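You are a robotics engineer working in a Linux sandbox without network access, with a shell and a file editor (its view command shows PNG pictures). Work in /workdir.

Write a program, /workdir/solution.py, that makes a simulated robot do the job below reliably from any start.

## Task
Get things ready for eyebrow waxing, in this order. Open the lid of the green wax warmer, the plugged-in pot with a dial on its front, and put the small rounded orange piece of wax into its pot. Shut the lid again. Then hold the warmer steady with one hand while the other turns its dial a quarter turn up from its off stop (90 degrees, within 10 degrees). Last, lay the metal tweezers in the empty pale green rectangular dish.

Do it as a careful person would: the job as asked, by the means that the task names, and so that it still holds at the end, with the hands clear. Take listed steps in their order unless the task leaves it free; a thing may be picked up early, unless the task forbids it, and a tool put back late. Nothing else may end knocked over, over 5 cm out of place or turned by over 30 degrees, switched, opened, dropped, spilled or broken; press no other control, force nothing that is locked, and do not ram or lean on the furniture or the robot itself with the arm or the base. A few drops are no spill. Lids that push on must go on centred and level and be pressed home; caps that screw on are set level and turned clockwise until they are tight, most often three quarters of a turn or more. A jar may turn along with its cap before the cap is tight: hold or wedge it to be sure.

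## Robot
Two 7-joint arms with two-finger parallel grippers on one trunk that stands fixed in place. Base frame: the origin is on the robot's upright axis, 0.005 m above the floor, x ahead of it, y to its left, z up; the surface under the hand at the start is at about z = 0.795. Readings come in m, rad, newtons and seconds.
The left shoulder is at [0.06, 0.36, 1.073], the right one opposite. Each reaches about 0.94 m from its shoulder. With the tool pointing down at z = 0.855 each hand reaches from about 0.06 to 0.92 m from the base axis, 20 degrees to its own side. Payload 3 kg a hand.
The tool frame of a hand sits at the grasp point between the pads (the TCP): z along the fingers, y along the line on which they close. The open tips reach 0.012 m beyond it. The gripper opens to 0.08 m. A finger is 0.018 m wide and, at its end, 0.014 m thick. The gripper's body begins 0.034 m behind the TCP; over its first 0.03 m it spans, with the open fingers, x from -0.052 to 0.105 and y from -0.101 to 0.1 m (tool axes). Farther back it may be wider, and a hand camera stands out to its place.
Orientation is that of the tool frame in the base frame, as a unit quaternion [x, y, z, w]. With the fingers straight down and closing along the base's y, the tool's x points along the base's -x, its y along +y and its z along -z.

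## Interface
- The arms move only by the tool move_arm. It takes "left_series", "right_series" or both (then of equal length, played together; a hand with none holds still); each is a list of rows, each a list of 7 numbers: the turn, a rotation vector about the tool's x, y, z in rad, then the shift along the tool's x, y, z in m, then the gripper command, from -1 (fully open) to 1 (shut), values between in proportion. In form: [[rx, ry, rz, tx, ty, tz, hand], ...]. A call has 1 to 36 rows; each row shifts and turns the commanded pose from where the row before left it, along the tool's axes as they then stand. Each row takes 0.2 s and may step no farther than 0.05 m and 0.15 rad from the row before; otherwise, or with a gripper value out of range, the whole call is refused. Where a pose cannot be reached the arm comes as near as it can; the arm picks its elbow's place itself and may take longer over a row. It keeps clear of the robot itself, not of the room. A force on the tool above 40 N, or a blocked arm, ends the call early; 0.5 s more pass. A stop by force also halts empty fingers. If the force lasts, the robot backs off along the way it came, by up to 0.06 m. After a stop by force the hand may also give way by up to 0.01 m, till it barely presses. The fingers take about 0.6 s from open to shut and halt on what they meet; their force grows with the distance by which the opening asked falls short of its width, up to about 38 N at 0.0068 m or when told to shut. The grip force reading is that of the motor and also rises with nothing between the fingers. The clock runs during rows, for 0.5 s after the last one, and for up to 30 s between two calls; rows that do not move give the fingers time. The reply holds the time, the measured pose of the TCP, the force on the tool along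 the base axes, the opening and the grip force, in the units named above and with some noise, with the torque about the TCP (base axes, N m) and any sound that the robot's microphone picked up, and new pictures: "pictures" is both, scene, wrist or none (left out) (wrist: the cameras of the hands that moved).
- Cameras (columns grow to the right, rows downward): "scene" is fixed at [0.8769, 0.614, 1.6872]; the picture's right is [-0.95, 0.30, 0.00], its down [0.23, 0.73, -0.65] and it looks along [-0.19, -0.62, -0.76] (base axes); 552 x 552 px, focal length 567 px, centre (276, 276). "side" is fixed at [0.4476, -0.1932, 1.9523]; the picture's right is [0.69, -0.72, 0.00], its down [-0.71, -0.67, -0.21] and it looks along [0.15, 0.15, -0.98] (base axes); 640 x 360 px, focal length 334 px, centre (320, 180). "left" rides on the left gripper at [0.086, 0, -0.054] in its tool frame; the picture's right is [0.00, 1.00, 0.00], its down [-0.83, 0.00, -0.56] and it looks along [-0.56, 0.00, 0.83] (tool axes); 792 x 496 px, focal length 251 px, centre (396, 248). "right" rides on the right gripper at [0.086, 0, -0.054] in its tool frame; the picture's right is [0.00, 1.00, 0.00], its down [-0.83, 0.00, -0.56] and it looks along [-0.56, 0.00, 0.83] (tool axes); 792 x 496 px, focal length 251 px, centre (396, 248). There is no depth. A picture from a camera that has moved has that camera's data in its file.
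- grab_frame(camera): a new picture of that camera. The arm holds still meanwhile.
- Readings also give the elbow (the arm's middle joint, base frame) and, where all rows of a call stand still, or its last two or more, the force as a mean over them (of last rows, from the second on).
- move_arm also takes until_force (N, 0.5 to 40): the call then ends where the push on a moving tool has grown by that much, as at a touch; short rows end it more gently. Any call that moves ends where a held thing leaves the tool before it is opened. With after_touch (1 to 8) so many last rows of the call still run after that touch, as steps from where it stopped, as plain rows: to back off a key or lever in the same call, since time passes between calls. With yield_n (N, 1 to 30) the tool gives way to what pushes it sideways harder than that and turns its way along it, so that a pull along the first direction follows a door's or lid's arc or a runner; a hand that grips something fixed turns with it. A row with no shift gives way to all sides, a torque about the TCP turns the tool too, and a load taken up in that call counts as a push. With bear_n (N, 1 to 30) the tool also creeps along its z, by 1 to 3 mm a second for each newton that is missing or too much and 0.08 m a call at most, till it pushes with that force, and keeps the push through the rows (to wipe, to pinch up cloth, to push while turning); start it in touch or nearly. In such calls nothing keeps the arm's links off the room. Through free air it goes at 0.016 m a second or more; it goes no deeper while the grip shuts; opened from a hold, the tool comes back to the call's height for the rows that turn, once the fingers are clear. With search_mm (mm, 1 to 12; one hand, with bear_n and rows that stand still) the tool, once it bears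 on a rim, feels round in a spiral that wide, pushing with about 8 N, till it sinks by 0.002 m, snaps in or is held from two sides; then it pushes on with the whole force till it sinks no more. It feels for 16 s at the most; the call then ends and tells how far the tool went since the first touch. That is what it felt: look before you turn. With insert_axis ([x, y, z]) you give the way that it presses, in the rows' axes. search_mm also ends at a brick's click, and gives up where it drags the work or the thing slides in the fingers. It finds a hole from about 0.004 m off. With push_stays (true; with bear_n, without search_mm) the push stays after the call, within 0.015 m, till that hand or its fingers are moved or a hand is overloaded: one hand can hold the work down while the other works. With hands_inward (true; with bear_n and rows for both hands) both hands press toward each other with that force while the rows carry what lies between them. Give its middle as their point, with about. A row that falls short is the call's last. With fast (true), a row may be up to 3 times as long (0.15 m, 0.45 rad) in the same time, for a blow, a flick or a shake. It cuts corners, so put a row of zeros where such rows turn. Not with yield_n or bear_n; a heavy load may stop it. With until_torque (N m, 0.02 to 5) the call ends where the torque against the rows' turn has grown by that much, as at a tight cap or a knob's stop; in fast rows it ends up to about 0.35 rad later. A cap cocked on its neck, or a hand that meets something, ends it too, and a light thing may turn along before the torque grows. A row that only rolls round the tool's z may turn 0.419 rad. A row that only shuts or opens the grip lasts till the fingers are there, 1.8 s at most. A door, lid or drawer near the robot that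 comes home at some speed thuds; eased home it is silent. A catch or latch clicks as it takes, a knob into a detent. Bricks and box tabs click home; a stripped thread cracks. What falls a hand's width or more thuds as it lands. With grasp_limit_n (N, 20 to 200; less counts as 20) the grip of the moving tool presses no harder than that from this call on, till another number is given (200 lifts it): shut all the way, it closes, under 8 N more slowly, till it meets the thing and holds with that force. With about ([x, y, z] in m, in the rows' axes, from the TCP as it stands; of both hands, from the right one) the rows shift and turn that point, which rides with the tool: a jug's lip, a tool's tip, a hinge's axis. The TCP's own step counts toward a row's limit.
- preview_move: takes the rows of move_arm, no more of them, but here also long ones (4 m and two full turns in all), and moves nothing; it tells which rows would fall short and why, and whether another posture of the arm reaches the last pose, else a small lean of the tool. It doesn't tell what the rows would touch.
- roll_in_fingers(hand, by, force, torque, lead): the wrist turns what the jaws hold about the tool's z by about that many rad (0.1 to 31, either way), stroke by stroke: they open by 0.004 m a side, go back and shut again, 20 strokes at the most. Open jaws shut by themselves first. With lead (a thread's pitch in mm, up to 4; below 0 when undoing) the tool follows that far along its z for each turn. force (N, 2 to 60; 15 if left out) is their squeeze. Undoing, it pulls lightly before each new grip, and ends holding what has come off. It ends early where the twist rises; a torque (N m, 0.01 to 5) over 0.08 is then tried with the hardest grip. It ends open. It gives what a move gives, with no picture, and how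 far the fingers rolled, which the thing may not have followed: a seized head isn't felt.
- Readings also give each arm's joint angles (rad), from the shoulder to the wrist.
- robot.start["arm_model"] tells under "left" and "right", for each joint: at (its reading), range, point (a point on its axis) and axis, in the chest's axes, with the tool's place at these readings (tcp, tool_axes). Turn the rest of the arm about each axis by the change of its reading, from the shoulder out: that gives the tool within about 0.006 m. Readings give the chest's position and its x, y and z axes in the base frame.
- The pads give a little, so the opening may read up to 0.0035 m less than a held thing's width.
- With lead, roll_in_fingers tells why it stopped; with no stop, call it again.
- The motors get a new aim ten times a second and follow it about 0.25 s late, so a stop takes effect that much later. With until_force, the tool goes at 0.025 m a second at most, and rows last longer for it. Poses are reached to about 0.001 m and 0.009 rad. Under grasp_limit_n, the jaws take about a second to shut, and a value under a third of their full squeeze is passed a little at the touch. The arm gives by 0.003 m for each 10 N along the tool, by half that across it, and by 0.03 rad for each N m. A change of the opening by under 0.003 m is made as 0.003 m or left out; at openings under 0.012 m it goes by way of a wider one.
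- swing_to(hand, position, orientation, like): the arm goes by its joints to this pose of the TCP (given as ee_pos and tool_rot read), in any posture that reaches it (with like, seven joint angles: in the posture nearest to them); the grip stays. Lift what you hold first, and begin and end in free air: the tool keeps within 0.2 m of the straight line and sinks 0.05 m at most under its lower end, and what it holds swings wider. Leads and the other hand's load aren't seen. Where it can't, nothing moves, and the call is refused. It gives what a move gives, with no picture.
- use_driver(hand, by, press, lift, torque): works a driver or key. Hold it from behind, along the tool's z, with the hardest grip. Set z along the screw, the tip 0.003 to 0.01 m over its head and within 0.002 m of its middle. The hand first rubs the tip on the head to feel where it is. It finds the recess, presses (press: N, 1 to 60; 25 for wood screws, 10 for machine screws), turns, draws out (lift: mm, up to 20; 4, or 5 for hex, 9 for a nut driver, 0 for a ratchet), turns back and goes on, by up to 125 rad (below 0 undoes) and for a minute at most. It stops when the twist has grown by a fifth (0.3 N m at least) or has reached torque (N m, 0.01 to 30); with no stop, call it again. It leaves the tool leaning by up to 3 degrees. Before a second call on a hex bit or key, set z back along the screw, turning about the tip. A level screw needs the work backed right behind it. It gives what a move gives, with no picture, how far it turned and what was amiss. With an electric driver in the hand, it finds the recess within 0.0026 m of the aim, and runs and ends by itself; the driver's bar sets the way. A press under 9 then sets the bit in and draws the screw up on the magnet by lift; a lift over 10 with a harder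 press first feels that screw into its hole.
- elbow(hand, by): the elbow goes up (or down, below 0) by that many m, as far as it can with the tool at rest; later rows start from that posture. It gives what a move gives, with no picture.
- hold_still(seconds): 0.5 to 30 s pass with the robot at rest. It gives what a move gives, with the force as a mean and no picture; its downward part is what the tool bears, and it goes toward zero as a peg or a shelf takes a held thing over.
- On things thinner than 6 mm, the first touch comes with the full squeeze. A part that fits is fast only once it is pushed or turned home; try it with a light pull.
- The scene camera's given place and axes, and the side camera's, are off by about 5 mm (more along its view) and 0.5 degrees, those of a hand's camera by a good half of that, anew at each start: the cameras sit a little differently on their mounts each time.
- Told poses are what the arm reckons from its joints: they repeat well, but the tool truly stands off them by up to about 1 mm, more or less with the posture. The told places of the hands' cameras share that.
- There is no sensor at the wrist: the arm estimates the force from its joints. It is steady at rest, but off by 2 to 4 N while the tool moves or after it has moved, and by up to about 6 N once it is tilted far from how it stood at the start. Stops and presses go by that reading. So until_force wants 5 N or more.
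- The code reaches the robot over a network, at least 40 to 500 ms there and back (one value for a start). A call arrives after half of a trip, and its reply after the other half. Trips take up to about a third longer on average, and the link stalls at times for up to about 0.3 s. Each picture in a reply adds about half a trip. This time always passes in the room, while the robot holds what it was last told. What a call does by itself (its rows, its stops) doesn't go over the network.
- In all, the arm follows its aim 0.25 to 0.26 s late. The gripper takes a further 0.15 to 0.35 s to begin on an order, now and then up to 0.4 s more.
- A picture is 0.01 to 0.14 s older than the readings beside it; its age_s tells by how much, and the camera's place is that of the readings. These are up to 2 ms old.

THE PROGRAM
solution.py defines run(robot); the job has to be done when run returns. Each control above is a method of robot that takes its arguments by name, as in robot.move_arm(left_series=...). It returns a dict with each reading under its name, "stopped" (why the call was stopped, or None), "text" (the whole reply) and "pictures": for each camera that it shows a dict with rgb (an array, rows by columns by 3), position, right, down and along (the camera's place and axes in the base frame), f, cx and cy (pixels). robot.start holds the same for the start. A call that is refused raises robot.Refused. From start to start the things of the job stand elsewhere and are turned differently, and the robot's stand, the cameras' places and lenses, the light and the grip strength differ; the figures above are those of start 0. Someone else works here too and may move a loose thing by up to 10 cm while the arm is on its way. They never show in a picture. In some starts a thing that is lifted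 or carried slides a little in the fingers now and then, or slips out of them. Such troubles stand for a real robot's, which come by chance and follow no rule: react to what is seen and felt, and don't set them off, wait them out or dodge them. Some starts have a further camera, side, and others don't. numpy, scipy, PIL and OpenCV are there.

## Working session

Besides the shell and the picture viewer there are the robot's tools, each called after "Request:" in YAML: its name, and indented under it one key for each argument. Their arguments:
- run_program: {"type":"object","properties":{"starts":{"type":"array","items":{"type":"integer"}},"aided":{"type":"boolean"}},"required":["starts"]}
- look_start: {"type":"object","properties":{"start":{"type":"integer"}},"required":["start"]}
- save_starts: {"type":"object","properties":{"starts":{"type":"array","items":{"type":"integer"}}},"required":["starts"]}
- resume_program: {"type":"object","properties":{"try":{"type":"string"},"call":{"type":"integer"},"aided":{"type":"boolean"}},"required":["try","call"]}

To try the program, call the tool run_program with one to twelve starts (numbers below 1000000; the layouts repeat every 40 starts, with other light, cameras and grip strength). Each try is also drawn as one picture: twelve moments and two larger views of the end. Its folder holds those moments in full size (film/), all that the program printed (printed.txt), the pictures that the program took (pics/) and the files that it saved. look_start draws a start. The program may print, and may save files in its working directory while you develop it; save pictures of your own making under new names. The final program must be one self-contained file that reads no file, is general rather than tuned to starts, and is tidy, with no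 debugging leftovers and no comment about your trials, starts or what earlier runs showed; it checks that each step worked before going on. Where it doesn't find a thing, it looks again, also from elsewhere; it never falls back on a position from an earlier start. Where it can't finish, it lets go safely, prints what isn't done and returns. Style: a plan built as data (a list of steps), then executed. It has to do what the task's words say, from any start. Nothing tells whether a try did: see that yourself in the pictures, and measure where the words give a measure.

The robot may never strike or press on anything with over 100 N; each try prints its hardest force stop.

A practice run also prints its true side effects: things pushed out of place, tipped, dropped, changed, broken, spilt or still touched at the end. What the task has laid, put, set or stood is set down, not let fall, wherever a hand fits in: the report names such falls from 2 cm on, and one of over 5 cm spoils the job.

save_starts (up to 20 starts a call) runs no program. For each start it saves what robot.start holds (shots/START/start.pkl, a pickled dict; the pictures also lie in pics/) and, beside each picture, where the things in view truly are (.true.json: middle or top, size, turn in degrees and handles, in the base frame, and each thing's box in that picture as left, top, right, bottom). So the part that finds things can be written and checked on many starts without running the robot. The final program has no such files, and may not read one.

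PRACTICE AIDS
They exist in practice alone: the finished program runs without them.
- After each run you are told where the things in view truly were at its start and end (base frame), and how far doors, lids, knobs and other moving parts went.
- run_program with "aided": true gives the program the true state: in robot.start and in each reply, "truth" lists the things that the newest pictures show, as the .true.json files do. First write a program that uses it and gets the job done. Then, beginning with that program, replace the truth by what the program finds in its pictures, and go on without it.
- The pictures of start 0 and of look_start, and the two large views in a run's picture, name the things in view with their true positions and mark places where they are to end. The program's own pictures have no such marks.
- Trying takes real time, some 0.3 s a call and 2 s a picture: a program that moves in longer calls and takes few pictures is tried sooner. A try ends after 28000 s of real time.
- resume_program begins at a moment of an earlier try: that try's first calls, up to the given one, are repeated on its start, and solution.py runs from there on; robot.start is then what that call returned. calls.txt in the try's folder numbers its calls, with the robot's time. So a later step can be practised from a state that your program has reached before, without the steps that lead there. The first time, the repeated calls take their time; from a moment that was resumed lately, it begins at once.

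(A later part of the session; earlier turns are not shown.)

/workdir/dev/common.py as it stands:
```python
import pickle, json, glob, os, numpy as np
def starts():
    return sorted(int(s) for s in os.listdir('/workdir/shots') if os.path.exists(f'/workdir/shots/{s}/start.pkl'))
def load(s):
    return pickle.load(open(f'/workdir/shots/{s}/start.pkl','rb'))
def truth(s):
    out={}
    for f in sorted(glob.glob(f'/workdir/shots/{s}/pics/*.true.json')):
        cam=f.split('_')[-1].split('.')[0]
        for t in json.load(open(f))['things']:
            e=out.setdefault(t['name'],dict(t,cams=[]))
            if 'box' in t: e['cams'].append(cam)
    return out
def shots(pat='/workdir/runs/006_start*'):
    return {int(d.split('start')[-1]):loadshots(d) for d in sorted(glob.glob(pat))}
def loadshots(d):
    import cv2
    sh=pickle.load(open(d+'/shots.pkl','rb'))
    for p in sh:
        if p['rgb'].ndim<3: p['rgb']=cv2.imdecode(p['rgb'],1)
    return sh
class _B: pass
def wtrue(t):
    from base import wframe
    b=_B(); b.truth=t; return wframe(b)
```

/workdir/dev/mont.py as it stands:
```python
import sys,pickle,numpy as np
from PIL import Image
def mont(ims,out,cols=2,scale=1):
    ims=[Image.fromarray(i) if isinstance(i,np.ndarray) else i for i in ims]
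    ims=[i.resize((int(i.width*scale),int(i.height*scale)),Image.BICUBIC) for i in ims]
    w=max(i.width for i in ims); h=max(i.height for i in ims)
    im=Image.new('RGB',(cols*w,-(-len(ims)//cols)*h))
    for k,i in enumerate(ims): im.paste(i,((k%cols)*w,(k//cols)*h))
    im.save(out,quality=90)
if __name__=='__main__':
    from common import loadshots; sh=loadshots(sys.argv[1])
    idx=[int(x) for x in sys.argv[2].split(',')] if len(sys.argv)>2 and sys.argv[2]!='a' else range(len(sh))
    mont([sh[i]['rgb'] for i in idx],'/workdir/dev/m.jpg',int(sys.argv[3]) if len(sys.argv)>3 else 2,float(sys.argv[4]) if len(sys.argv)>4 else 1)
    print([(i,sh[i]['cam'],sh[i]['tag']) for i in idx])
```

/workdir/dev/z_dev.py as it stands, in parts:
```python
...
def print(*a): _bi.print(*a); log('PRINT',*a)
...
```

```bash
cd /workdir && cat src/a_head.py src/d_things.py; cat dev/tt2.py dev/sum.sh dev/lg.sh
```

```text
"""Gets things ready for eyebrow waxing: wax into the warmer, dial up, tweezers into the dish.

Lengths are in m and angles in degrees, except for joint angles and rotation vectors.
"""
import itertools
from collections import namedtuple
from functools import partial

import cv2
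import numpy as np
from scipy import ndimage
from scipy.spatial.distance import cdist
from scipy.spatial.transform import Rotation

HANDS = ("left", "right")
SIDE = {"left": 1, "right": -1}
OTHER = {"left": "right", "right": "left"}
X, Y, Z = np.eye(3)
JAW, TIP, GRIP = 0.08, 0.012, 20
ROUGH_COUNTER = 0.795
PAD_OUTLINE = np.array([[9, 1, 9.4], [9, 9.1, 9.4], [9, 8.8, -5.8], [-9, 8.5, -5], [-9, 1, -5]]) / 1000
NEAR_POSTURE = 0.15
SEED_SPREAD = np.array([0.9, 0.6, 0.9, 0.2, 1.1, 0.6, 1.4])

# Balls round the robot: (x, y, z, radius) in tool axes; (toward elbow, inward, radius) from the wrist.
FINGER_BALLS = [(0, side * y, z, r) for side in (1, -1)
                for y, z, r in ((0.007, 0.004, 0.01), (0.013, -0.012, 0.01), (0.016, -0.026, 0.012))]
HAND_BALLS = ([(0, y, z, 0.023) for y in np.linspace(-0.081, 0.081, 7) for z in (-0.057, -0.09)]
              + [(x, y, -0.041, 0.008) for x in (-0.013, 0.013) for y in np.linspace(-0.093, 0.093, 9)]
              + [(0, 0.072, -0.13, 0.022), (0, -0.072, -0.13, 0.022), (-0.039, 0, -0.058, 0.02), (-0.039, 0, -0.072, 0.02),
                 (0.08, 0.013, -0.052, 0.008), (0.08, -0.013, -0.052, 0.008),
                 (0.093, 0, -0.064, 0.025), (0.068, 0, -0.075, 0.01), (0.045, 0, -0.085, 0.01)])
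WRIST_BALLS = [(0, 0, z, r) for z, r in ((-0.25, 0.045), (-0.21, 0.048), (-0.17, 0.046), (-0.14, 0.046))]
FOREARM_BALLS = [(0.36, 0, 0.06), (0.29, 0, 0.06), (0.23, 0.005, 0.058), (0.18, 0.035, 0.048),
                 (0.13, 0.065, 0.04), (0.07, 0.085, 0.04), (0, 0.08, 0.053), (0, 0.04, 0.05)]

# The warmer, in its own frame: origin under its axis, x toward its back, z up.
BODY_RADIUS, SHOULDER_Z, RIM_RADIUS, RIM_Z = 0.075, 0.078, 0.066, 0.0985
PROFILE = [(BODY_RADIUS, 0.01), (BODY_RADIUS, SHOULDER_Z), (RIM_RADIUS, RIM_Z)]
LID_RADIUS, LID_Z, LID_TOP = 0.064, 0.101, 0.121
LID_PROFILE, TAB_BOX = [(0.065, 0.103), (0.044, LID_TOP)], ([-0.079, -0.015, 0.099], [-0.06, 0.015, 0.104])
POT_RADIUS, POT_FLOOR = 0.052, 0.056
PANEL_X, PANEL_HALF, PANEL_LOW, PANEL_HIGH = -0.082, 0.0434, 0.0095, 0.069
LAMPS, LAMP_RADIUS = np.array([[-0.0815, -0.0326, 0.0411], [-0.0815, -0.0326, 0.0542]]), 0.0032
DIAL_FACE, DIAL_RADIUS = np.array([-0.0964, 0.0105, 0.0417]), 0.011
HINGE, TAB_REACH, TAB_WIDTH = np.array([0.0685, 0.0, 0.1012]), 0.141, 0.030
HOLD_POINT, HOLD_FORCE = np.array([0.07, 0.0, 0.089]), 10
WARMER_LEAST = 0.36
LID_GOALS, LID_OPEN, LID_SHUT, LID_HOME = (94, 90, 86, 82, 78), 72.0, 3.0, -1.5
LID_RAISED, PUSH_LAG = 55.0, 5.0
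DIAL_GOAL, DIAL_TOLERANCE = 90.0, 6.0
STATIONS = [(0.55, 0.2, 0.485), (0.5, 0.2, 0.455), (0.5, 0.265, 0.455)]
LOOKOUTS = [(0.42, 0.22, 0.34), (0.56, 0.19, 0.28), (0.37, 0.42, 0.28), (0.68, 0.24, 0.36)]
LEANS = [(-16, 16), (-12, 12), (-20, 4), (-4, 20), (-24, -5), (5, 24)]
TAB_OPENING, WAX_OPENING, HOLD_OPENING, DIAL_OPENING, TWEEZERS_OPENING = 0.048, 0.052, 0.069, 0.036, 0.036

WAX_RADIUS, WAX_HEIGHT = 0.016, 0.018
TWEEZERS_LENGTH, TWEEZERS_HEIGHT = 0.091, 0.006
DISH_LENGTH, DISH_WIDTH, DISH_HEIGHT, DISH_FLOOR = 0.130, 0.095, 0.018, 0.0045


class Trouble(Exception):
    """A step did not work out; it may be tried again."""


class Lost(Trouble):
    """The warmer has to be found anew."""


class Cramped(Trouble):
    """The map of the counter leaves an arm no room; if that lasts, the map is made anew."""


# ---------------------------------------------------------------- geometry

def unit(v):
    v = np.asarray(v, float)
    return v / (np.linalg.norm(v, axis=-1, keepdims=True) + 1e-12)


def spin(axis, degrees):
    """Rotation matrices about one unit axis, for an angle or an array of angles."""
    k = np.cross(np.eye(3), axis)
    a = np.radians(degrees)[..., None, None]
    return np.eye(3) + np.sin(a) * k + (1 - np.cos(a)) * (k @ k)


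def aim(heading=0.0, tilt=0.0, roll=0.0):
    """Tool axes, tilted from straight down toward the heading; at roll 0 the camera trails below."""
    return spin(Z, heading) @ spin(Y, 180.0 - tilt) @ spin(Z, roll)


def wrap(degrees):
    return (degrees + 180.0) % 360.0 - 180.0


def bearing(v):
    return np.degrees(np.arctan2(v[..., 1], v[..., 0]))


def place(poses, points):
    """Points of a thing's frame in the base frame, for one pose (x, y, z, yaw) or many."""
    poses, points = np.asarray(poses, float), np.asarray(points, float)
    turned = points @ np.swapaxes(spin(Z, poses[..., 3]), -1, -2)
    return turned + (poses[:3] if poses.ndim == 1 else poses[:, None, :3])


def has_moved(before, after, symmetry=360):
    turned = abs(wrap((after[3] - before[3]) * 360 / symmetry)) * symmetry / 360 if symmetry else 0
    return np.linalg.norm(after[:2] - before[:2]) > 0.015 or turned > 12


def ring(centre, radius, u, v, count=16):
    a = np.linspace(0, 2 * np.pi, count, endpoint=False)[:, None]
    return np.asarray(centre) + radius * (np.cos(a) * u + np.sin(a) * v)


def strokes(corners, count=1, closed=False):
    """An outline as short strokes, count to a side: rows 2i and 2i + 1 are the ends of one."""
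    corners = np.asarray(corners, float)
    ends = np.roll(corners, -1, 0) if closed else corners[1:]
    t = ((np.arange(count)[:, None] + [0.45, 0.55]) / count).reshape(-1, 1)
    return np.concatenate([a + t * (b - a) for a, b in zip(corners, ends)])


def level_grid(centre, reach, pitch, z):
    """Points on a level rectangle; x grows along the first axis, y along the second."""
    x, y = (np.arange(c - r, c + r, pitch) for c, r in zip(centre, reach))
    return np.dstack(np.broadcast_arrays(x[:, None], y, z))


def peaks(image, size, count):
    """Flat indices of the highest local maxima."""
    tops = np.flatnonzero(image == ndimage.maximum_filter(image, size))
    return tops[np.argsort(-image.ravel()[tops])[:count]]


def climb(score, start, spread, rounds=12, samples=160):
    """Maximises a score that rates many parameter vectors at once (cross-entropy search)."""
    rng = np.random.default_rng(0)
    mean, root = np.array(start, float), np.diag(np.asarray(spread, float))
    best = mean
    for _ in range(rounds):
        trial = mean + rng.standard_normal((samples, len(root))) @ root
        trial[0], trial[1] = best, mean
        rating = score(trial)
        elite = trial[np.argsort(-rating)[:samples // 7]]
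        root = (elite - (mean + elite.mean(0)) / 2) / np.sqrt(len(elite))
        best, mean = elite[0], elite.mean(0)
    return best, float(rating.max())



# ---------------------------------------------------------------- finding the loose things

Shape = namedtuple("Shape", "name outline line margin level symmetry feature least sure thinnest")


def orange(plan, pitch, usual):
    reddish = np.clip((plan[..., 1] - max(usual[1], 0.1)) / 0.08 + 0.25, 0, 1)
    return np.clip((plan[..., 2] - usual[2]) / 0.6, 0, 1) * reddish


def thin_marks(plan, pitch, usual):
    coarse = np.uint8(np.clip((plan - usual) * 80 + 128.5, 0, 255))
    ground = (cv2.medianBlur(coarse, int(0.012 / pitch) * 2 + 1) - np.float32(128)) / 80 + usual
    return cv2.GaussianBlur(soft(strength(plan - ground) ** 1.5, 0.12), (0, 0), 0.0009 / pitch)


def bright_lines(plan, pitch, usual):
    fine, coarse = (cv2.GaussianBlur(plan[..., 0], (0, 0), blur / pitch) for blur in (0.0013, 0.003))
    return soft(fine - coarse, 0.06)


def rounded_box(length, width, radius, z):
    arc = ring([0, 0, z], radius, X, Y, 16)
    corners = [arc[(4 * k + np.arange(5)) % 16] + [x * (length / 2 - radius), y * (width / 2 - radius), 0]
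               for k, (x, y) in enumerate(((1, 1), (-1, 1), (-1, -1), (1, -1)))]
    return np.vstack(corners + [corners[0][:1]])


WAX = Shape("wax", np.vstack([ring([0, 0, z], WAX_RADIUS, X, Y) for z in (0.003, WAX_HEIGHT - 0.003)]),
            None, 0.010, WAX_HEIGHT / 2, 0, orange, 0.7, 0.8, 0.01)
TWEEZERS = Shape("tweezers", np.array([[45, 6, 3], [21, 8, 3], [-45, 0, 3], [21, -8, 3], [45, -6, 3]]) / 1000,
                 0.0042, 0.011, 0.003, 360, thin_marks, 0.62, 0.72, 0.002)
DISH = Shape("dish", rounded_box(DISH_LENGTH - 0.0035, DISH_WIDTH - 0.0035, 0.010, DISH_HEIGHT - 0.001),
             0.0036, 0.006, DISH_HEIGHT - 0.001, 180, bright_lines, 0.45, 0.52, None)


def stencil(shape, turn, pitch, eye):
    """How a shape shows in a plan of its level seen from eye, and the surroundings that count."""
    points = place([0, 0, 0, turn], shape.outline)
    flat = eye[:2] + (points - eye)[:, :2] * (eye[2] - shape.level) / (eye[2] - points[:, 2:])
    half, fine = int((np.abs(flat).max() + shape.margin) / pitch) + 2, 4
    spots = np.int32(np.round((flat[:, ::-1] / pitch + half + 0.5) * fine - 0.5))
    figure, window = np.zeros((2, (2 * half + 1) * fine, (2 * half + 1) * fine), np.float32)
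    hull = cv2.convexHull(spots)
    if shape.line:
        cv2.polylines(figure, [spots], False, 1, round(shape.line / pitch * fine))
    else:
        cv2.fillConvexPoly(figure, hull, 1)
    figure = cv2.GaussianBlur(figure, (0, 0), 0.001 / pitch * fine)
    cv2.fillConvexPoly(window, hull, 1)
    cv2.polylines(window, [hull], True, 1, round(2 * shape.margin / pitch * fine))
    return [cv2.resize(image, (2 * half + 1,) * 2, interpolation=cv2.INTER_AREA) for image in (figure, window)]


def match(shape, views, floor, centre, reach, pitch, turns, eye):
    """Correlates a shape with a plan made from views; gives the grid, scores and best turns."""
    grid = level_grid(centre, reach, pitch, floor + shape.level)
    image, total = 0.0, 1e-9
    for view in views:
        seen = cv2.erode(view.sees(grid), np.ones((5, 5)))
        weight = seen / np.linalg.norm(grid - view.position, axis=2) ** 6
        usual = np.median(view.blurs[0][::8, ::8][view.free[::8, ::8] > 0], 0)
        image, total = image + weight * shape.feature(view.colours(grid, 0.6), pitch, usual), total + weight
    image, scores = np.float32(image / total), []
    for turn in turns:
        figure, window = stencil(shape, turn, pitch, eye)
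        if shape.feature is bright_lines:
            figure = bright_lines(0.3 * figure[..., None], pitch, None)
        window /= window.sum()
        figure -= (figure * window).sum()
        mean, square, product = (cv2.filter2D(a, -1, b, borderType=cv2.BORDER_CONSTANT)
                                 for a, b in ((image, window), (image ** 2, window), (image, figure * window)))
        scores.append(product / np.sqrt((square - mean ** 2 + 0.08 ** 2) * (figure ** 2 * window).sum()))
    return grid.reshape(-1, 3), np.max(scores, 0), np.asarray(turns)[np.argmax(scores, 0)].ravel()


def find_shape(shape, views, floor, centre=(0.55, 0.0), reach=(0.36, 0.68), doubted=()):
    """The best pose (x, y, z, yaw) of a shape that lies on a floor, and its score from 0 to 1."""
    turns = np.arange(0, shape.symmetry or 1, shape.symmetry / 45 or 1)
    grid, scores, turned = match(shape, views, floor, centre, reach, 0.002, turns, 9 * Z)
    fits = []
    for i in peaks(scores, 15, 3):
        outline = place([*grid[i, :2], floor, turned[i]], shape.outline)
        view = max(views, key=lambda v: v.sees(outline).mean() ** 3 / np.linalg.norm(v.position - grid[i]))
        span = np.abs(shape.outline).max() + 0.045
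        turns = turned[i] + np.arange(-6, 6.1, 1.5) if shape.symmetry else [0]
        spots, score, turn = match(shape, [view], floor, grid[i, :2], (span, span), 0.001, turns,
                                   view.position - [*grid[i, :2], floor])
        best = score.argmax()
        doubt = 0.1 * sum(np.linalg.norm(spot[:2] - spots[best, :2]) < 0.015 for spot in doubted)
        fits.append((np.array([*spots[best, :2], floor, turn[best]]), float(score.max() - doubt)))
    return max(fits, key=lambda fit: fit[1])

from lib import *
import lib
NAME={'wax':'wax block','dish':'wax dish','tweezers':'tweezers'}
def both(shape,V,floor,T,*a):
    t=np.array(T[NAME[shape.name]]['middle']); p,q=find_shape(shape,V,floor,*a); p2,q2=find_shape(shape,V,floor,*a,doubted=[p]*9)
    e=np.linalg.norm(p[:2]-t[:2])*1000
    return f"{shape.name[:2]} {q:.2f}/{q2:.2f}"+(f" e{e:.0f}" if e>5 else '')+(f" @{p2[:2]}" if shape is TWEEZERS and q2>.6 else '')
for d in sorted(sum([glob.glob('../runs/'+a) for a in sys.argv[1:]],[])):
    if not os.path.exists(d+'/shots.pkl'): continue
    sh=[p for p in views(loadshots(d)) if 'lay_tw' in p['tag']]
    if len(sh)!=5: continue
    V=[p['view'] for p in sh]; z=sh[0]['warmer'][2]; T=sh[2]['truth']; c=lambda n:np.array(sh[3 if n=='wax dish' else 2]['truth'][n]['middle'][:2])
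    print(d[8:],both(DISH,V[:2],z,T),both(DISH,V[3:4],z,T,c('wax dish'),(.18,.18)),'|',both(TWEEZERS,V[:2],z,T),both(TWEEZERS,V[2:3],z,T,c('tweezers'),(.18,.18)),both(TWEEZERS,V[4:],z+DISH_FLOOR,sh[4]['truth'],c('wax dish'),(.07,.07)))
#!/bin/bash
# warmer track, thuds, stops, scores of loose things
for d in /workdir/runs/$1_start*; do echo "== $(basename $d): $(grep -o 'TRUE W.*' $d/log.txt | sed 's/TRUE W//; s/  */ /g; s/\[ /[/; s/\[\([^ ]*\) \([^ ]*\) [^]]*\]/\1,\2/; s/ dial.*//' | uniq | tr '\n' ';')"
grep -E "heard|REFUSED|PRINT" $d/log.txt | grep -v "twist_dial.*click" | sed 's/ [lr] \[.*w / /' | cut -c1-150
grep STOP $d/log.txt | grep -v "steady\|lay_tweezers.*lower\|shut_lid/lead" | sed 's/ \([lr]\) \[[^]]*\]/ \1/; s/  */ /g'| cut -c1-130
grep find_shape $d/log.txt | sed 's/.*find_shape \(..\).*, \(0\...\).*/\1 \2/' | tr '\n' ' '; echo; done
#!/bin/bash
# lg.sh run pattern
grep -v "travel/" /workdir/runs/$1/log.txt | sed 's/ q \[.*//; s/ \([lr]\) \[[^]]*\]/ \1/; s/  */ /g; s/array//; s/near_warmer.//; s/\(\.[0-9][0-9][0-9]\)[0-9]*/\1/g' | cut -c1-170 | grep -v "rank.*\(park\|read_\|search\)" | grep -E "$2"
```

```bash
cd /workdir && cat src/f_body.py dev/z_dev.py
```

```text
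# ---------------------------------------------------------------- moving

Option = namedtuple("Option", "hand cost way detail postures", defaults=(None, None))


def between(start, end, step, turn):
    """Poses after start up to end, at most step m and turn rad apart."""
    twist = Rotation.from_matrix(start[1].T @ end[1]).as_rotvec()
    count = int(max(np.linalg.norm(end[0] - start[0]) / step, np.linalg.norm(twist) / turn)) + 1
    return [(start[0] + (end[0] - start[0]) * t, start[1] @ Rotation.from_rotvec(twist * t).as_matrix())
            for t in np.arange(1, count + 1) / count]


def shifted(pose, by):
    return pose[0] + by, pose[1]


def backed(pose, distance):
    return shifted(pose, -distance * pose[1][:, 2])


class Body:
    """The robot's calls and its newest readings."""

    def __init__(self, robot):
        self.robot, self.readings = robot, dict(robot.start)
        self.arms = {hand: Arm(robot.start, hand) for hand in HANDS}
        self.asked = {hand: JAW for hand in HANDS}
        self.offsets = {}

    def call(self, name, **arguments):
        reply = getattr(self.robot, name)(**arguments)
        self.readings.update(reply)
        return reply

    def pose(self, hand):
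        return np.array(self.readings[hand + "_ee_pos"]), Rotation.from_quat(self.readings[hand + "_tool_rot"]).as_matrix()

    def joints(self, hand):
        return np.array(self.readings[hand + "_joint angles"])

    def opening(self, hand):
        return self.readings[hand + "_grip_width"]

    def force(self, hand):
        return np.array(self.readings[hand + "_contact_force"])

    def look(self, camera):
        picture = self.call("grab_frame", camera=camera)["pictures"][camera]
        if camera not in HANDS:
            return View(picture, np.array(picture["position"]), camera_axes(picture))
        if camera not in self.offsets:
            self.offsets[camera] = camera_offset(picture, *self.pose(camera), self.opening(camera))
        return hand_view(picture, self.offsets[camera], *self.pose(camera), self.opening(camera))

    def play(self, hand, rows, **options):
        grip = 1 - 2 * self.asked[hand] / JAW
        return self.call("move_arm", **{hand + "_series": [[*map(float, row), grip] for row in rows]}, **options)

    def jaws(self, hand, opening):
        if opening != self.asked[hand]:
            self.asked[hand] = min(opening, JAW)
            self.play(hand, np.zeros((1, 6)), grasp_limit_n=GRIP)
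        return self.opening(hand)

    def move(self, hand, way, step=0.03, turn=0.12, **options):
        """Goes through poses in straight lines; tells whether it got to the last one unstopped."""
        poses = [self.pose(hand)]
        for pose in way:
            poses += between(poses[-1], pose, step, turn)
        rows = [np.r_[Rotation.from_matrix(a[1].T @ b[1]).as_rotvec(), (b[0] - a[0]) @ a[1]] for a, b in zip(poses, poses[1:])]
        for i in range(0, len(rows), 36):
            if self.play(hand, rows[i:i + 36], **options)["stopped"]:
                return False
        return np.linalg.norm(self.pose(hand)[0] - way[-1][0]) < 0.006

    def swing(self, hand, q):
        position, axes = self.arms[hand].tool(q)
        reply = self.call("swing_to", hand=hand, position=position.tolist(),
                          orientation=Rotation.from_matrix(axes).as_quat().tolist(), like=q.tolist())
        return not reply["stopped"]


class Mover(Body):
    """Chooses hands, tool poses and postures that keep clear of the room and of the other arm."""

    def __init__(self, robot):
        super().__init__(robot)
        self.warmer, self.lid, self.clutter = None, 0.0, None

    def arms_crowding(self, hand, balls, theirs):
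        """How near one arm's balls, in many postures, come to those of the other arm."""
        apart = (cdist(balls.reshape(-1, 3), theirs) - self.arms[OTHER[hand]].radii).min(1)
        return np.maximum(1.25 - (apart.reshape(len(balls), -1) - self.arms[hand].radii).min(1) / 0.04, 0)

    def crowding(self, hand, q, opening, touching=False, alone=False):
        """For each posture, how near its parts come to things: 0 with room to spare, over 1 in touch."""
        arm, other = self.arms[hand], OTHER[hand]
        balls = arm.balls(q, opening)
        theirs = self.arms[other].balls(self.joints(other)[None], self.opening(other))[0]
        loose = self.clutter.distance(balls) - arm.radii
        warmer = warmer_distance(balls, self.warmer, self.lid) - arm.radii
        exact = np.minimum(warmer, balls[..., 2] - self.warmer[2] - arm.radii)
        gaps = [(np.minimum(loose, exact)[:, arm.links] - 0.008) / 0.04,
                (loose[:, arm.hand.start:] + 0.004) / 0.03, exact[:, arm.hand] / 0.008]
        if not touching:
            gaps.append(warmer[:, arm.fingers] / 0.02)
        return np.array([np.maximum(1 - gap.min(1), 0) for gap in gaps] + [self.arms_crowding(hand, balls, theirs) * (not alone)]).T

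    def rank(self, options, opening=JAW, touching=False, alone=False, seeds=None):
        """The ways that an arm can follow, best first, with its postures. All have as many poses."""
        ranking, seeds = [], seeds or max(8, 240 // max(len(options), 6))
        for hand in sorted({option.hand for option in options}):
            arm, now = self.arms[hand], self.joints(hand)
            mine = [option for option in options if option.hand == hand]
            which = np.repeat(np.arange(len(mine)), seeds)
            q = np.clip(arm.at + np.random.default_rng(1).normal(size=(len(which), 7)) * SEED_SPREAD, arm.low, arm.high)
            q[::seeds] = now
            trace, worst = np.zeros((len(q), 0, 7)), 0.0
            for poses in zip(*[option.way for option in mine]):
                position, axes = (np.array(part)[which] for part in zip(*poses))
                q, reached = arm.solve(q, position, axes, 10 if trace.size else 25)
                stiff = 1.15 - np.minimum(q - arm.low, arm.high - q).min(1) / 0.25
                worst = np.maximum(worst, np.c_[self.crowding(hand, q, opening, touching, alone), stiff])
                keep = reached & (worst.max(1) < 1)
                trace, q, worst, which = np.hstack([trace, q[:, None]])[keep], q[keep], worst[keep], which[keep]
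                if not keep.any():
                    break
            strain = 0.1 * np.linalg.norm(trace[:, 0] - now, axis=1) + 0.05 * np.linalg.norm(trace[:, 0] - arm.at, axis=1)
            strain += 0.15 * (np.abs(trace[:, 0] - now).max(1) > NEAR_POSTURE)
            ranking += [mine[i]._replace(cost=mine[i].cost + extra, postures=postures)
                        for i, extra, postures in zip(which, strain + 2 * (worst ** 2).sum(1), trace)]
        return sorted(ranking, key=lambda option: option.cost)

    def travel(self, hand, goal):
        """Brings an arm into a posture, by way of raised ones where the direct way is crowded."""
        arm, now = self.arms[hand], self.joints(hand)
        if np.abs(goal - now).max() < 0.02:
            return

        def raised(q, by):
            position, axes = arm.tool(q)
            return arm.solve(q[None], position + by, axes)[0][0]

        def cost(route):
            path = np.vstack([np.linspace(a, b, 15) for a, b in zip([now] + route, route)])
            crowding = self.crowding(hand, path, self.opening(hand))
            worse = np.maximum(crowding.max(0) - crowding[[0, -1]].max(0), 0)
            length = np.linalg.norm(np.diff(path, axis=0), axis=1).sum()
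            return 100 * (worse[crowding.max(0) > 0.9] > 0.1).any() + 5 * worse.sum() + 0.3 * length + 0.1 * len(route)

        lifts = [0.08 * Z, 0.16 * Z - 0.08 * X, 0.2 * Z - 0.2 * X + 0.15 * SIDE[hand] * Y]
        outs, ins = ([[]] + [[raised(q, by)] for by in lifts] for q in (now, goal))
        route = min((a + b + c + [goal] for a in outs for b in ([], [arm.at]) for c in ins), key=cost)
        if cost(route) > 100:
            raise Cramped("no free way for the arm")
        for a, b in zip([now] + route, route):
            for q in np.linspace(a, b, int(np.abs(b - a)[:6].max() / 1.2) + 2)[1:]:
                near = np.abs(q - self.joints(hand)).max() < NEAR_POSTURE
                if not (self.move(hand, [arm.tool(q)]) if near else self.swing(hand, q)):
                    raise Trouble("the arm was stopped on its way")

    def best(self, options, opening, touching, alone=False):
        ranking = self.rank(options, opening, touching, alone)
        if not ranking:
            raise Cramped("no arm gets there with room to spare")
        return ranking[0]

    def prefer(self, options, opening=JAW, touching=False):
        """The hand that suits best; the other one is taken out of its way."""
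        hand = self.best(options, opening, touching, alone=True).hand
        self.park(OTHER[hand])
        return hand

    def go(self, options, opening=JAW, touching=False):
        """Chooses among ways and brings the hand to the first pose of the chosen one."""
        chosen = self.best(options, opening, touching)
        self.travel(chosen.hand, chosen.postures[0])
        return chosen

    def park(self, hand):
        rest = (np.array([0.38, 0.45 * SIDE[hand], self.warmer[2] + 0.38]), aim())
        if np.linalg.norm(self.pose(hand)[0] - rest[0]) > 0.03:
            self.go([Option(hand, 0, [rest])])

    def clear_hands(self):
        for hand in HANDS:
            self.park(hand)



# ---- dev logging
import pickle as _pk, time as _tm, traceback as _tb, builtins as _bi
np.set_printoptions(precision=3, suppress=True, linewidth=220)
_LOG=open('log.txt','w'); _T={}; _SH=[]
def log(*a): _bi.print(*a,file=_LOG,flush=True)
def print(*a): _bi.print(*a); log('PRINT',*a)
def _who(): return '/'.join(f.name for f in _tb.extract_stack()[:-2] if f.filename==_who.__code__.co_filename and f.name not in('run','_run','call','play','<lambda>','<listcomp>','_w','_call','_look','_choose','execute','attempt'))
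_c0=Body.call; _N=[0]
def _wt():
    piv=np.array(_T['wax warmer lid']['pivot']); d=np.array(_T['wax warmer dial']['pivot'])
    yaw=bearing(piv-d)-np.degrees(np.arctan2(-.01,.151)); Rw=spin(Z,yaw)
    return np.array([*(piv-Rw@[.0685,0,.101]+d-Rw@[-.0825,.01,.041])/2,yaw])
def _call(self,name,**k):
    for t in self.robot.start.get('truth',[]): _T.setdefault(t['name'],t)
    try: r=_c0(self,name,**k)
    except Exception as e: log('REFUSED',_who(),name,e); raise
    _N[0]+=1
    for t in r.get('truth',[]): _T[t['name']]=t
    if name!='grab_frame':
        h=k.get('hand') or ('left' if 'left_series' in k else 'right'); p=self.pose(h)[0]; W=getattr(self,'warmer',None)
        extra=[l for l in r['text'].split('\n') if l and not l.startswith(("left","right","chest","time_s"))]
        log(_N[0],r['time_s'],_who(),h[0],p,'' if W is None else np.round(1000*(p-W[:3])@spin(Z,W[3]),1),'F',self.force(h),*(['oF',self.force(OTHER[h]),round(1000*(self.pose(OTHER[h])[0][2]-W[2]),1)] if 'twist' in _who() else []),'w',self.opening(h),*([self.readings[h+'_finger_force']] if 'steady' in _who() else []),*(['STOP',r['stopped'][11:75]] if r['stopped'] else []),*[e[:150] for e in extra if not e.startswith('stopped')],*(['dq',np.abs(self.joints(h)-k['like']).max().round(2)] if 'like' in k else []))
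    else: self._pic=r['pictures'][k['camera']]
    return r
Body.call=_call
_l0=Body.look
def _look(self,cam):
    v=_l0(self,cam); p=dict(self._pic); p.update(cam=cam,tag=_who(),truth=dict(_T),pose={h:self.pose(h) for h in HANDS},width={h:self.opening(h) for h in HANDS},joints={h:self.joints(h) for h in HANDS},warmer=getattr(self,'warmer',None),lid=getattr(self,'lid',None))
    p['rgb']=cv2.imencode('.png',p['rgb'])[1]
    _SH.append(p); log(_N[0],'pic',len(_SH)-1,cam,p['tag'],*(['TRUE W',_wt(),'lid',_T['wax warmer lid']['now'],'dial',_T['wax warmer dial']['now']] if 'wax warmer dial' in _T and 'wax warmer lid' in _T else [])); return v
Body.look=_look
def _wrap(n):
    f=globals()[n]
    def _w(*a,**k):
        t=_tm.process_time(); r=f(*a,**k); log('  ',n,getattr(a[0],'name',''),r,'%.1fs'%(_tm.process_time()-t)); return r
    globals()[n]=_w
for _n in('find_warmer','lid_angle','dial_angle','find_shape'): _wrap(_n)
_ch=Mover.rank
def _choose(self,options,*a,**k):
    t=_tm.process_time(); r=_ch(self,options,*a,**k)
    if r: o=r[0]; log('   rank',_who(),len(options),len(r),o.hand,'cost %.2f'%o.cost,o.detail,'crowd',self.crowding(o.hand,o.postures,*a[:3]).max(0).round(2),'q',o.postures[0].round(2),'%.1fs'%(_tm.process_time()-t))
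    else: log('   rank',_who(),'NONE')
    return r
Mover.rank=_choose
_run=run
def run(robot):
    try: _run(robot)
    finally:
        _pk.dump(_SH,open('shots.pkl','wb')); _pk.dump({k:v for k,v in robot.start.items() if k!='pictures'},open('start.pkl','wb'))
```

```bash
cd /workdir/dev && cat lib.py | head -40; python - <<'E'
import pickle
sh=pickle.load(open('../runs/016_start44/shots.pkl','rb'))
for k,v in sh[-1]['truth'].items():
    if k in('wax dish','tweezers','wax block'): print(k,v)
print(list(sh[-1]['truth']))
E
```

```text
import glob as _g
for _f in sorted(_g.glob('/workdir/src/[a-y]_*.py')): exec(compile(open(_f).read(),_f,'exec'))
from common import *
from mont import mont
import time,sys
np.set_printoptions(precision=2,suppress=True,linewidth=200)
def draw(rgb,view,ends,box=None,zoom=3,gain=None,col=(255,255,0),pts=None,pad=12):
    px=view.project(ends) if len(ends) else np.zeros((0,2))
    pp=view.project(pts) if pts is not None else np.zeros((0,2))
    al=np.vstack([px,pp])
    if box is None: box=[*np.maximum(al.min(0)-pad,0).astype(int),*(al.max(0)+pad).astype(int)]
    im=rgb[box[1]:box[3],box[0]:box[2]]
    if im.size==0: return np.zeros((50,50,3),np.uint8)
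    if zoom>20: zoom=zoom/max(im.shape[:2])
    im=np.clip(im*(gain or 235/max(np.percentile(im,99.5),1)),0,255).astype(np.uint8)
    im=cv2.resize(im,None,fx=zoom,fy=zoom,interpolation=cv2.INTER_CUBIC)
    f=lambda p:tuple(np.round(((np.clip(p,-999,1999)-box[:2]+.5)*zoom-.5)*8).astype(int))
    for a,b in zip(px[0::2],px[1::2]):
        m=(a+b)/2; d=unit(b-a)*2.5/zoom; cv2.line(im,f(m-d),f(m+d),col,1,cv2.LINE_AA,3)
    for p in pp: cv2.circle(im,f(p),8,(0,255,255),-1,cv2.LINE_AA,3)
    return im
def rawview(p,shift=0):
    ax=np.array([p['right'],p['down'],p['along']],float).T
    return View(p,np.array(p['position'])+ax@(np.zeros(3)+shift),ax)
def views(sh):
    off={}
    for p in sh:
        h=p['cam']
        if h not in HANDS: p['view']=rawview(p); continue
        if h not in off: off[h]=camera_offset(p,*p['pose'][h],p['width'][h])
        p['view']=hand_view(p,off[h],*p['pose'][h],p['width'][h])
    return sh
wax block {'name': 'wax block', 'centre': [41.096, 19.688, -99.999], 'size': [0.032, 0.032, 0.018], 'yaw': 169.0, 'tilt': 0, 'foot_top_z': [-100.008, -99.99]}
tweezers {'name': 'tweezers', 'centre': [0.485, -0.16, 0.799], 'size': [0.017, 0.091, 0.006], 'yaw': 158.0, 'tilt': 0, 'foot_top_z': [0.796, 0.802]}
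wax dish {'name': 'wax dish', 'centre': [0.487, -0.158, 0.801], 'size': [0.13, 0.095, 0.018], 'yaw': -112.0, 'tilt': 0, 'foot_top_z': [0.792, 0.81]}
['wax warmer lid', 'wax block', 'wax warmer', 'wax warmer dial', 'tweezers', 'wax dish', 'dabber dish', 'hot roller', 'roller set lid', 'spare toothbrush head', 'makeup mirror head', 'polish remover dabber', 'gel pot lid', 'gel polish pot', 'first false fingernail', 'nail gel brush', 'mirror light button', 'lighted makeup mirror', 'wax warmer cord', 'roller set switch', 'wax warmer plug', 'hot roller set plug', 'hot roller set cord', 'second false fingernail', 'third false fingernail', 'fourth false fingernail', 'nail care drawer', 'eyelash curler', 'makeup drawer', 'sanitizer box lid', 'hot roller set', 'press-on nail stand']
```

```bash
cd /workdir/dev && sed -i "s/'middle'/'centre'/g" tt2.py && time python tt2.py '01[3-6]_*'
```

```text
013_start0 di 0.75/0.42 di 0.67/0.41 | tw 0.82/0.47 tw 0.83/0.48 tw 0.80/0.52
013_start12 di 0.72/0.38 di 0.72/0.41 | tw 0.78/0.50 tw 0.83/0.55 tw 0.81/0.52
014_start18 di 0.72/0.38 di 0.59/0.35 | tw 0.83/0.52 tw 0.81/0.47 tw 0.87/-0.03
014_start3 di 0.79/0.37 di 0.75/-0.15 | tw 0.87/0.52 tw 0.79/0.60 tw 0.75/0.52
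014_start33 di 0.77/0.43 di 0.64/0.35 | tw 0.83/0.58 tw 0.82/0.39 tw 0.87/-0.03
015_start1 di 0.86/-0.04 di 0.64/-0.26 | tw 0.92/0.47 tw 0.85/0.49 tw 0.88/0.51
015_start18 di 0.71/0.39 di 0.56/0.35 | tw 0.82/0.52 tw 0.81/0.46 tw 0.87/-0.03
015_start32 di 0.75/0.39 di 0.71/0.40 | tw 0.82/0.51 tw 0.79/0.54 tw 0.70/0.53
016_start38 di 0.75/0.42 di 0.49/0.32 | tw 0.78/0.51 tw 0.77/0.46 tw 0.65/-0.25
016_start44 di 0.77/0.38 di 0.66/-0.24 | tw 0.82/0.60 @[0.29 0.64] tw 0.81/-0.09 tw 0.81/-0.09
016_start45 di 0.72/0.40 di 0.61/-0.29 | tw 0.86/0.56 tw 0.72/0.52 tw 0.73/0.48
016_start46 di 0.73/0.43 di 0.59/0.33 | tw 0.90/0.55 tw 0.82/0.42 tw 0.82/0.47
016_start54 di 0.78/0.40 di 0.63/-0.27 | tw 0.78/0.48 tw 0.72/0.46 tw 0.72/-0.18
real	2m11.466s
user	2m10.853s
sys	0m0.540s
```

```bash
cd /workdir/dev && python - <<'E'
import pickle,glob,json
sh=pickle.load(open('../runs/016_start54/shots.pkl','rb'))
for k,v in sh[-1]['truth'].items():
    if 'wax warmer' in k: print(k,v)
import numpy as np
for d in sorted(glob.glob('../shots/*'),key=lambda d:int(d.split('/')[-1])):
    for f in glob.glob(d+'/**/*scene*.true.json',recursive=True):
        T=json.load(open(f)); T=T if isinstance(T,list) else T.get('things',T)
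        for t in T:
            if t['name']=='wax warmer lid': print(d[9:],t['pivot'],t['now'],end=' | ')
E
./lg.sh 016_start54 "open_lid" | head -40
```

```text
wax warmer lid {'name': 'wax warmer lid', 'centre': [0.89, 0.003, 0.91], 'handles': [[0.814, 0.005, 0.907]], 'moves': 'turns', 'axis': [0.02, 1.0, 0.0], 'pivot': [0.958, 0.002, 0.899], 'now': 2.7, 'shut_open': [0.0, 100.0]}
wax warmer {'name': 'wax warmer', 'centre': [0.887, 0.004, 0.847], 'size': [0.15, 0.157, 0.098], 'yaw': -91.0, 'tilt': 0, 'foot_top_z': [0.798, 0.896]}
wax warmer dial {'name': 'wax warmer dial', 'centre': [0.801, 0.015, 0.839], 'handles': [[0.798, 0.015, 0.839]], 'moves': 'turns', 'axis': [1.0, -0.02, 0.0], 'pivot': [0.808, 0.015, 0.839], 'now': 90.0, 'shut_open': [0.0, 140.0]}
wax warmer cord {'name': 'wax warmer cord', 'centre': [1.037, -0.091, 0.854], 'corners': [[0.966, 0.002, 0.812], [0.966, 0.002, 0.812], [1.032, -0.125, 0.811], [1.079, -0.122, 0.976]], 'top_z': 0.988}
wax warmer plug {'name': 'wax warmer plug', 'centre': [1.09, -0.122, 1.018], 'size': [0.032, 0.036, 0.043], 'yaw': -92.0, 'tilt': 90, 'foot_top_z': [1.0, 1.036]}
0 [0.949, 0.027, 0.896] -0.0 | 1 [0.948, -0.07, 0.896] -0.0 | 3 [0.919, 0.028, 0.907] -0.0 | 4 [0.928, -0.009, 0.898] -0.0 | 5 [0.926, -0.074, 0.891] 16.1 | 6 [0.856, -0.136, 0.899] 11.0 | 9 [0.901, -0.046, 0.897] -0.0 | 11 [0.951, -0.05, 0.894] 11.9 | 12 [0.874, 0.024, 0.894] -0.0 | 13 [0.88, -0.085, 0.91] 7.2 | 14 [0.856, -0.045, 0.893] -0.0 | 15 [0.935, 0.02, 0.901] -0.0 | 16 [0.895, 0.073, 0.896] 18.9 | 17 [0.933, -0.051, 0.894] 17.0 | 18 [0.909, 0.088, 0.898] 17.0 | 20 [0.905, -0.062, 0.897] 10.9 | 22 [0.901, -0.066, 0.904] -0.0 | 25 [0.913, 0.066, 0.909] 15.2 | 26 [0.904, -0.047, 0.906] -0.0 | 27 [0.901, 0.049, 0.911] -0.0 | 29 [0.88, -0.044, 0.905] -0.0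 | 30 [0.889, 0.007, 0.901] -0.0 | 31 [0.911, -0.013, 0.9] -0.0 | 32 [0.924, -0.112, 0.897] 12.9 | 33 [0.914, 0.168, 0.898] -0.0 | 35 [0.948, 0.036, 0.91] 12.2 | 36 [0.912, 0.025, 0.908] -0.0 | 38 [0.917, -0.128, 0.91] 14.1 |  rank open_lid/prefer/best 60 37 right cost 1.83 (78, [52, 74]) crowd [0. 0.22 0. 0. ]
15 pic 6 right open_lid/read_lid/see_warmer TRUE W [ 0.889 0.004 0.798 -1.508] lid 8.1 dial 0.0
16 27.6 open_lid/jaws/jaws r [-116.9 -63.4 211. ] F [-1.6 -0.2 -1.1] w 0.05
 rank open_lid/go/best 30 10 right cost 1.74 (78, [52, 74]) crowd [0. 0.22 0. 0. ]
19 pic 7 right open_lid/see_warmer TRUE W [ 0.889 0.004 0.798 -1.508] lid 8.1 dial 0.0
 rank open_lid/go/best 30 14 right cost 1.39 (78, [52, 74]) crowd [0. 0.2 0. 0. ]
20 36.0 open_lid/lead_lid/move r [-77. -1.2 124.8] F [-1.6 0.5 -1.3] w 0.046
21 38.1 open_lid/lead_lid/jaws/jaws r [-77.1 -0.8 125.1] F [-5.4 -0.6 -1.6] w 0.029
22 41.9 open_lid/lead_lid/move r [-23.4 -0.1 214.2] F [-2.2 0.7 -5. ] w 0.029
23 43.9 open_lid/lead_lid/move r [-17.7 0.3 219.8] F [-0.6 -1.8 -5.3] w 0.029
24 45.3 open_lid/lead_lid/jaws/jaws r [-18.2 0.2 220.7] F [-0.3 -1.8 -1.2] w 0.047
25 46.9 open_lid/lead_lid/move r [-54.6 0. 236.4] F [-1.7 -0.2 -2. ] w 0.047
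26 49.7 open_lid/push_lid/jaws/jaws r [-54.6 0.1 236.3] F [-1.9 -0.2 -1.7] w 0.0
27 56.3 open_lid/push_lid/move r [ 22.5 0.1 234. ] F [-1.9 -0.7 -2.3] w 0.0
28 57.8 open_lid/push_lid/move r [-14.7 0.2 247.9] F [-1.7 -0.2 -0.5] w 0.0
29 59.4 open_lid/read_lid/jaws/jaws r [-14.7 0.1 248. ] F [-2. -0.4 -0.3] w 0.080
33 pic 8 right open_lid/read_lid/see_warmer TRUE W [ 0.891 0.003 0.798 -1.543] lid 76.6 dial 0.0
```

Request:
save_starts:
  starts: [100,101,102,103,104,105,106,107,108,109,110,111,112,113,114,115,116,117,118,119]

```text
shots/100: start.pkl, pics/000_scene.true.json, pics/000_right.true.json, pics/000_left.true.json, pics/000_side.true.json
start 101: the simulator could not run this start; take another
shots/102: start.pkl, pics/000_scene.true.json, pics/000_right.true.json, pics/000_left.true.json, pics/000_side.true.json
shots/103: start.pkl, pics/000_scene.true.json, pics/000_right.true.json, pics/000_left.true.json, pics/000_side.true.json
shots/104: start.pkl, pics/000_scene.true.json, pics/000_right.true.json, pics/000_left.true.json, pics/000_side.true.json
shots/105: start.pkl, pics/000_scene.true.json, pics/000_right.true.json, pics/000_left.true.json, pics/000_side.true.json
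shots/106: start.pkl, pics/000_scene.true.json, pics/000_right.true.json, pics/000_left.true.json, pics/000_side.true.json
shots/107: start.pkl, pics/000_scene.true.json, pics/000_right.true.json, pics/000_left.true.json, pics/000_side.true.json
shots/108: start.pkl, pics/000_scene.true.json, pics/000_right.true.json, pics/000_left.true.json, pics/000_side.true.json
shots/109: start.pkl, pics/000_scene.true.json, pics/000_right.true.json, pics/000_left.true.json, pics/000_side.true.json
shots/110: start.pkl, pics/000_scene.true.json, pics/000_right.true.json, pics/000_left.true.json, pics/000_side.true.json
shots/111: start.pkl, pics/000_scene.true.json, pics/000_right.true.json, pics/000_left.true.json, pics/000_side.true.json
shots/112: start.pkl, pics/000_scene.true.json, pics/000_right.true.json, pics/000_left.true.json, pics/000_side.true.json
shots/113: start.pkl, pics/000_scene.true.json, pics/000_right.true.json, pics/000_left.true.json, pics/000_side.true.json
start 114: the simulator could not run this start; take another
shots/115: start.pkl, pics/000_scene.true.json, pics/000_right.true.json, pics/000_left.true.json, pics/000_side.true.json
shots/116: start.pkl, pics/000_scene.true.json, pics/000_right.true.json, pics/000_left.true.json, pics/000_side.true.json
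shots/117: start.pkl, pics/000_scene.true.json, pics/000_right.true.json, pics/000_left.true.json, pics/000_side.true.json
shots/118: start.pkl, pics/000_scene.true.json, pics/000_right.true.json, pics/000_left.true.json, pics/000_side.true.json
shots/119: start.pkl, pics/000_scene.true.json, pics/000_right.true.json, pics/000_left.true.json, pics/000_side.true.json
```

```bash
cd /workdir/dev && cat > st.py <<'E'
import pickle,glob,json,numpy as np
for d in sorted(glob.glob('../shots/*'),key=lambda d:(int(d.split('/')[-1])%40,int(d.split('/')[-1]))):
    T={}
    for f in glob.glob(d+'/**/*.true.json',recursive=True):
        L=json.load(open(f)); L=L if isinstance(L,list) else L.get('things',L)
        T.update({t['name']:t for t in L})
    S=pickle.load(open(d+'/start.pkl','rb'))
    t=T['wax warmer lid']; p=t['pivot']
    g=lambda n:T[n]['centre'][:2] if n in T else None
    print(d[9:],p,t['now'],'reach %.3f'%np.hypot(p[0]-.06,.36-abs(p[1])),'dial',T.get('wax warmer dial',{}).get('now'),g('wax block'),g('tweezers'),g('wax dish'))
E
python st.py; for r in 013_start0 011_start11 015_start1; do grep -o "TRUE W.*" ../runs/$r/log.txt | awk '{print $(NF-2)}' | uniq | tr '\n' ' '; echo; done
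```

```text
0 [0.949, 0.027, 0.896] -0.0 reach 0.949 dial 0.0 [0.551, 0.372] [0.484, 0.157] [0.484, -0.334]
1 [0.948, -0.07, 0.896] -0.0 reach 0.934 dial 0.0 [0.474, 0.156] [0.401, -0.214] [0.441, -0.408]
3 [0.919, 0.028, 0.907] -0.0 reach 0.921 dial 0.0 [0.715, 0.067] [0.408, -0.062] [0.488, -0.362]
4 [0.928, -0.009, 0.898] -0.0 reach 0.936 dial 0.0 [0.367, 0.198] [0.401, 0.101] [0.487, -0.158]
5 [0.926, -0.074, 0.891] 16.1 reach 0.912 dial 0.0 [0.494, 0.184] [0.622, -0.09] [0.44, -0.233]
6 [0.856, -0.136, 0.899] 11.0 reach 0.827 dial 0.0 [0.349, 0.134] [0.333, 0.042] [0.318, -0.473]
9 [0.901, -0.046, 0.897] -0.0 reach 0.898 dial 0.0 [0.663, -0.053] [0.383, -0.022] [0.455, -0.347]
11 [0.951, -0.05, 0.894] 11.9 reach 0.943 dial 0.0 [0.385, 0.036] [0.569, 0.087] [0.441, -0.386]
12 [0.874, 0.024, 0.894] -0.0 reach 0.881 dial 0.0 [0.403, 0.177] [0.489, 0.092] [0.452, -0.049]
13 [0.88, -0.085, 0.91] 7.2 reach 0.865 dial 0.0 [0.516, 0.102] [0.413, -0.189] [0.399, -0.331]
14 [0.856, -0.045, 0.893] -0.0 reach 0.856 dial 0.0 [0.302, 0.125] [0.489, -0.037] [0.354, -0.378]
15 [0.935, 0.02, 0.901] -0.0 reach 0.939 dial 0.0 [0.52, 0.4] [0.426, 0.107] [0.527, -0.18]
16 [0.895, 0.073, 0.896] 18.9 reach 0.883 dial 0.0 [0.572, 0.197] [0.445, 0.127] [0.479, -0.077]
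17 [0.933, -0.051, 0.894] 17.0 reach 0.926 dial 0.0 [0.631, -0.065] [0.53, 0.173] [0.432, -0.394]
18 [0.909, 0.088, 0.898] 17.0 reach 0.892 dial 0.0 [0.686, 0.207] [0.352, 0.257] [0.497, -0.376]
20 [0.905, -0.062, 0.897] 10.9 reach 0.896 dial 0.0 [0.463, 0.067] [0.491, -0.055] [0.447, -0.266]
100 [0.905, -0.062, 0.908] 19.2 reach 0.896 dial 0.0 [0.463, 0.067] [0.491, -0.055] [0.447, -0.267]
22 [0.901, -0.066, 0.904] -0.0 reach 0.891 dial 0.0 [0.455, 0.211] [0.632, 0.001] [0.369, -0.084]
102 [0.901, -0.066, 0.892] -0.0 reach 0.891 dial 0.0 [0.455, 0.211] [0.632, 0.001] [0.369, -0.084]
103 [0.909, 0.118, 0.906] 5.8 reach 0.883 dial 0.0 [0.45, -0.013] [0.616, 0.199] [0.428, -0.242]
104 [0.88, -0.081, 0.896] 17.3 reach 0.866 dial 0.0 [0.335, 0.065] [0.581, -0.015] [0.349, -0.449]
25 [0.913, 0.066, 0.909] 15.2 reach 0.902 dial 0.0 [0.507, 0.222] [0.47, 0.13] [0.416, -0.128]
105 [0.867, 0.012, 0.898] 12.4 reach 0.879 dial 0.0 [0.46, 0.169] [0.424, 0.077] [0.37, -0.181]
26 [0.904, -0.047, 0.906] -0.0 reach 0.900 dial 0.0 [0.562, 0.015] [0.525, 0.185] [0.459, -0.19]
106 [0.854, -0.045, 0.901] 15.7 reach 0.854 dial 0.0 [0.512, 0.017] [0.475, 0.186] [0.409, -0.188]
27 [0.901, 0.049, 0.911] -0.0 reach 0.897 dial 0.0 [0.388, 0.044] [0.482, -0.038] [0.39, -0.194]
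107 [0.901, 0.049, 0.911] -0.0 reach 0.897 dial 0.0 [0.388, 0.044] [0.482, -0.038] [0.39, -0.194]
108 [0.938, 0.021, 0.907] 20.0 reach 0.941 dial 0.0 [0.584, 0.142] [0.544, -0.054] [0.458, -0.4]
29 [0.88, -0.044, 0.905] -0.0 reach 0.879 dial 0.0 [0.323, -0.017] [0.337, 0.085] [0.445, -0.379]
109 [0.88, -0.044, 0.907] -0.0 reach 0.879 dial 0.0 [0.323, -0.017] [0.337, 0.085] [0.445, -0.379]
30 [0.889, 0.007, 0.901] -0.0 reach 0.901 dial 0.0 [0.565, 0.377] [0.437, 0.213] [0.392, -0.291]
110 [0.889, 0.007, 0.909] 9.8 reach 0.901 dial 0.0 [0.565, 0.377] [0.437, 0.213] [0.392, -0.292]
31 [0.911, -0.013, 0.9] -0.0 reach 0.919 dial 0.0 [0.394, 0.238] [0.497, -0.062] [0.442, -0.213]
111 [0.911, -0.013, 0.901] 17.7 reach 0.919 dial 0.0 [0.394, 0.238] [0.497, -0.062] [0.442, -0.213]
32 [0.924, -0.112, 0.897] 12.9 reach 0.899 dial 0.0 [0.667, -0.093] [0.362, -0.129] [0.487, -0.17]
112 [0.924, -0.112, 0.901] 16.2 reach 0.899 dial 0.0 [0.667, -0.093] [0.362, -0.129] [0.487, -0.17]
33 [0.914, 0.168, 0.898] -0.0 reach 0.875 dial 0.0 [0.576, 0.227] [0.533, 0.133] [0.445, -0.256]
113 [0.87, 0.016, 0.9] 11.3 reach 0.880 dial 0.0 [0.533, 0.075] [0.489, -0.019] [0.401, -0.408]
35 [0.948, 0.036, 0.91] 12.2 reach 0.945 dial 0.0 [0.38, 0.263] [0.453, -0.086] [0.463, -0.313]
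115 [0.948, 0.036, 0.898] -0.0 reach 0.945 dial 0.0 [0.38, 0.263] [0.453, -0.086] [0.463, -0.313]
36 [0.912, 0.025, 0.908] -0.0 reach 0.915 dial 0.0 [0.474, 0.16] [0.538, 0.155] [0.476, -0.267]
116 [0.912, 0.025, 0.894] 18.6 reach 0.915 dial 0.0 [0.474, 0.16] [0.538, 0.154] [0.476, -0.267]
117 [0.874, 0.043, 0.9] 19.2 reach 0.874 dial 0.0 [0.493, 0.329] [0.454, -0.011] [0.491, -0.257]
38 [0.917, -0.128, 0.91] 14.1 reach 0.888 dial 0.0 [0.562, -0.031] [0.46, -0.136] [0.361, -0.377]
118 [0.917, -0.128, 0.91] 12.2 reach 0.888 dial 0.0 [0.562, -0.031] [0.46, -0.137] [0.361, -0.377]
119 [0.945, -0.037, 0.9] -0.0 reach 0.942 dial 0.0 [0.687, 0.114] [0.501, 0.086] [0.444, -0.158]
-0.0 84.9 0.1 -0.0 
11.9 85.5 -0.0 
-0.0 91.7 0.1 -0.0 0.3 
```

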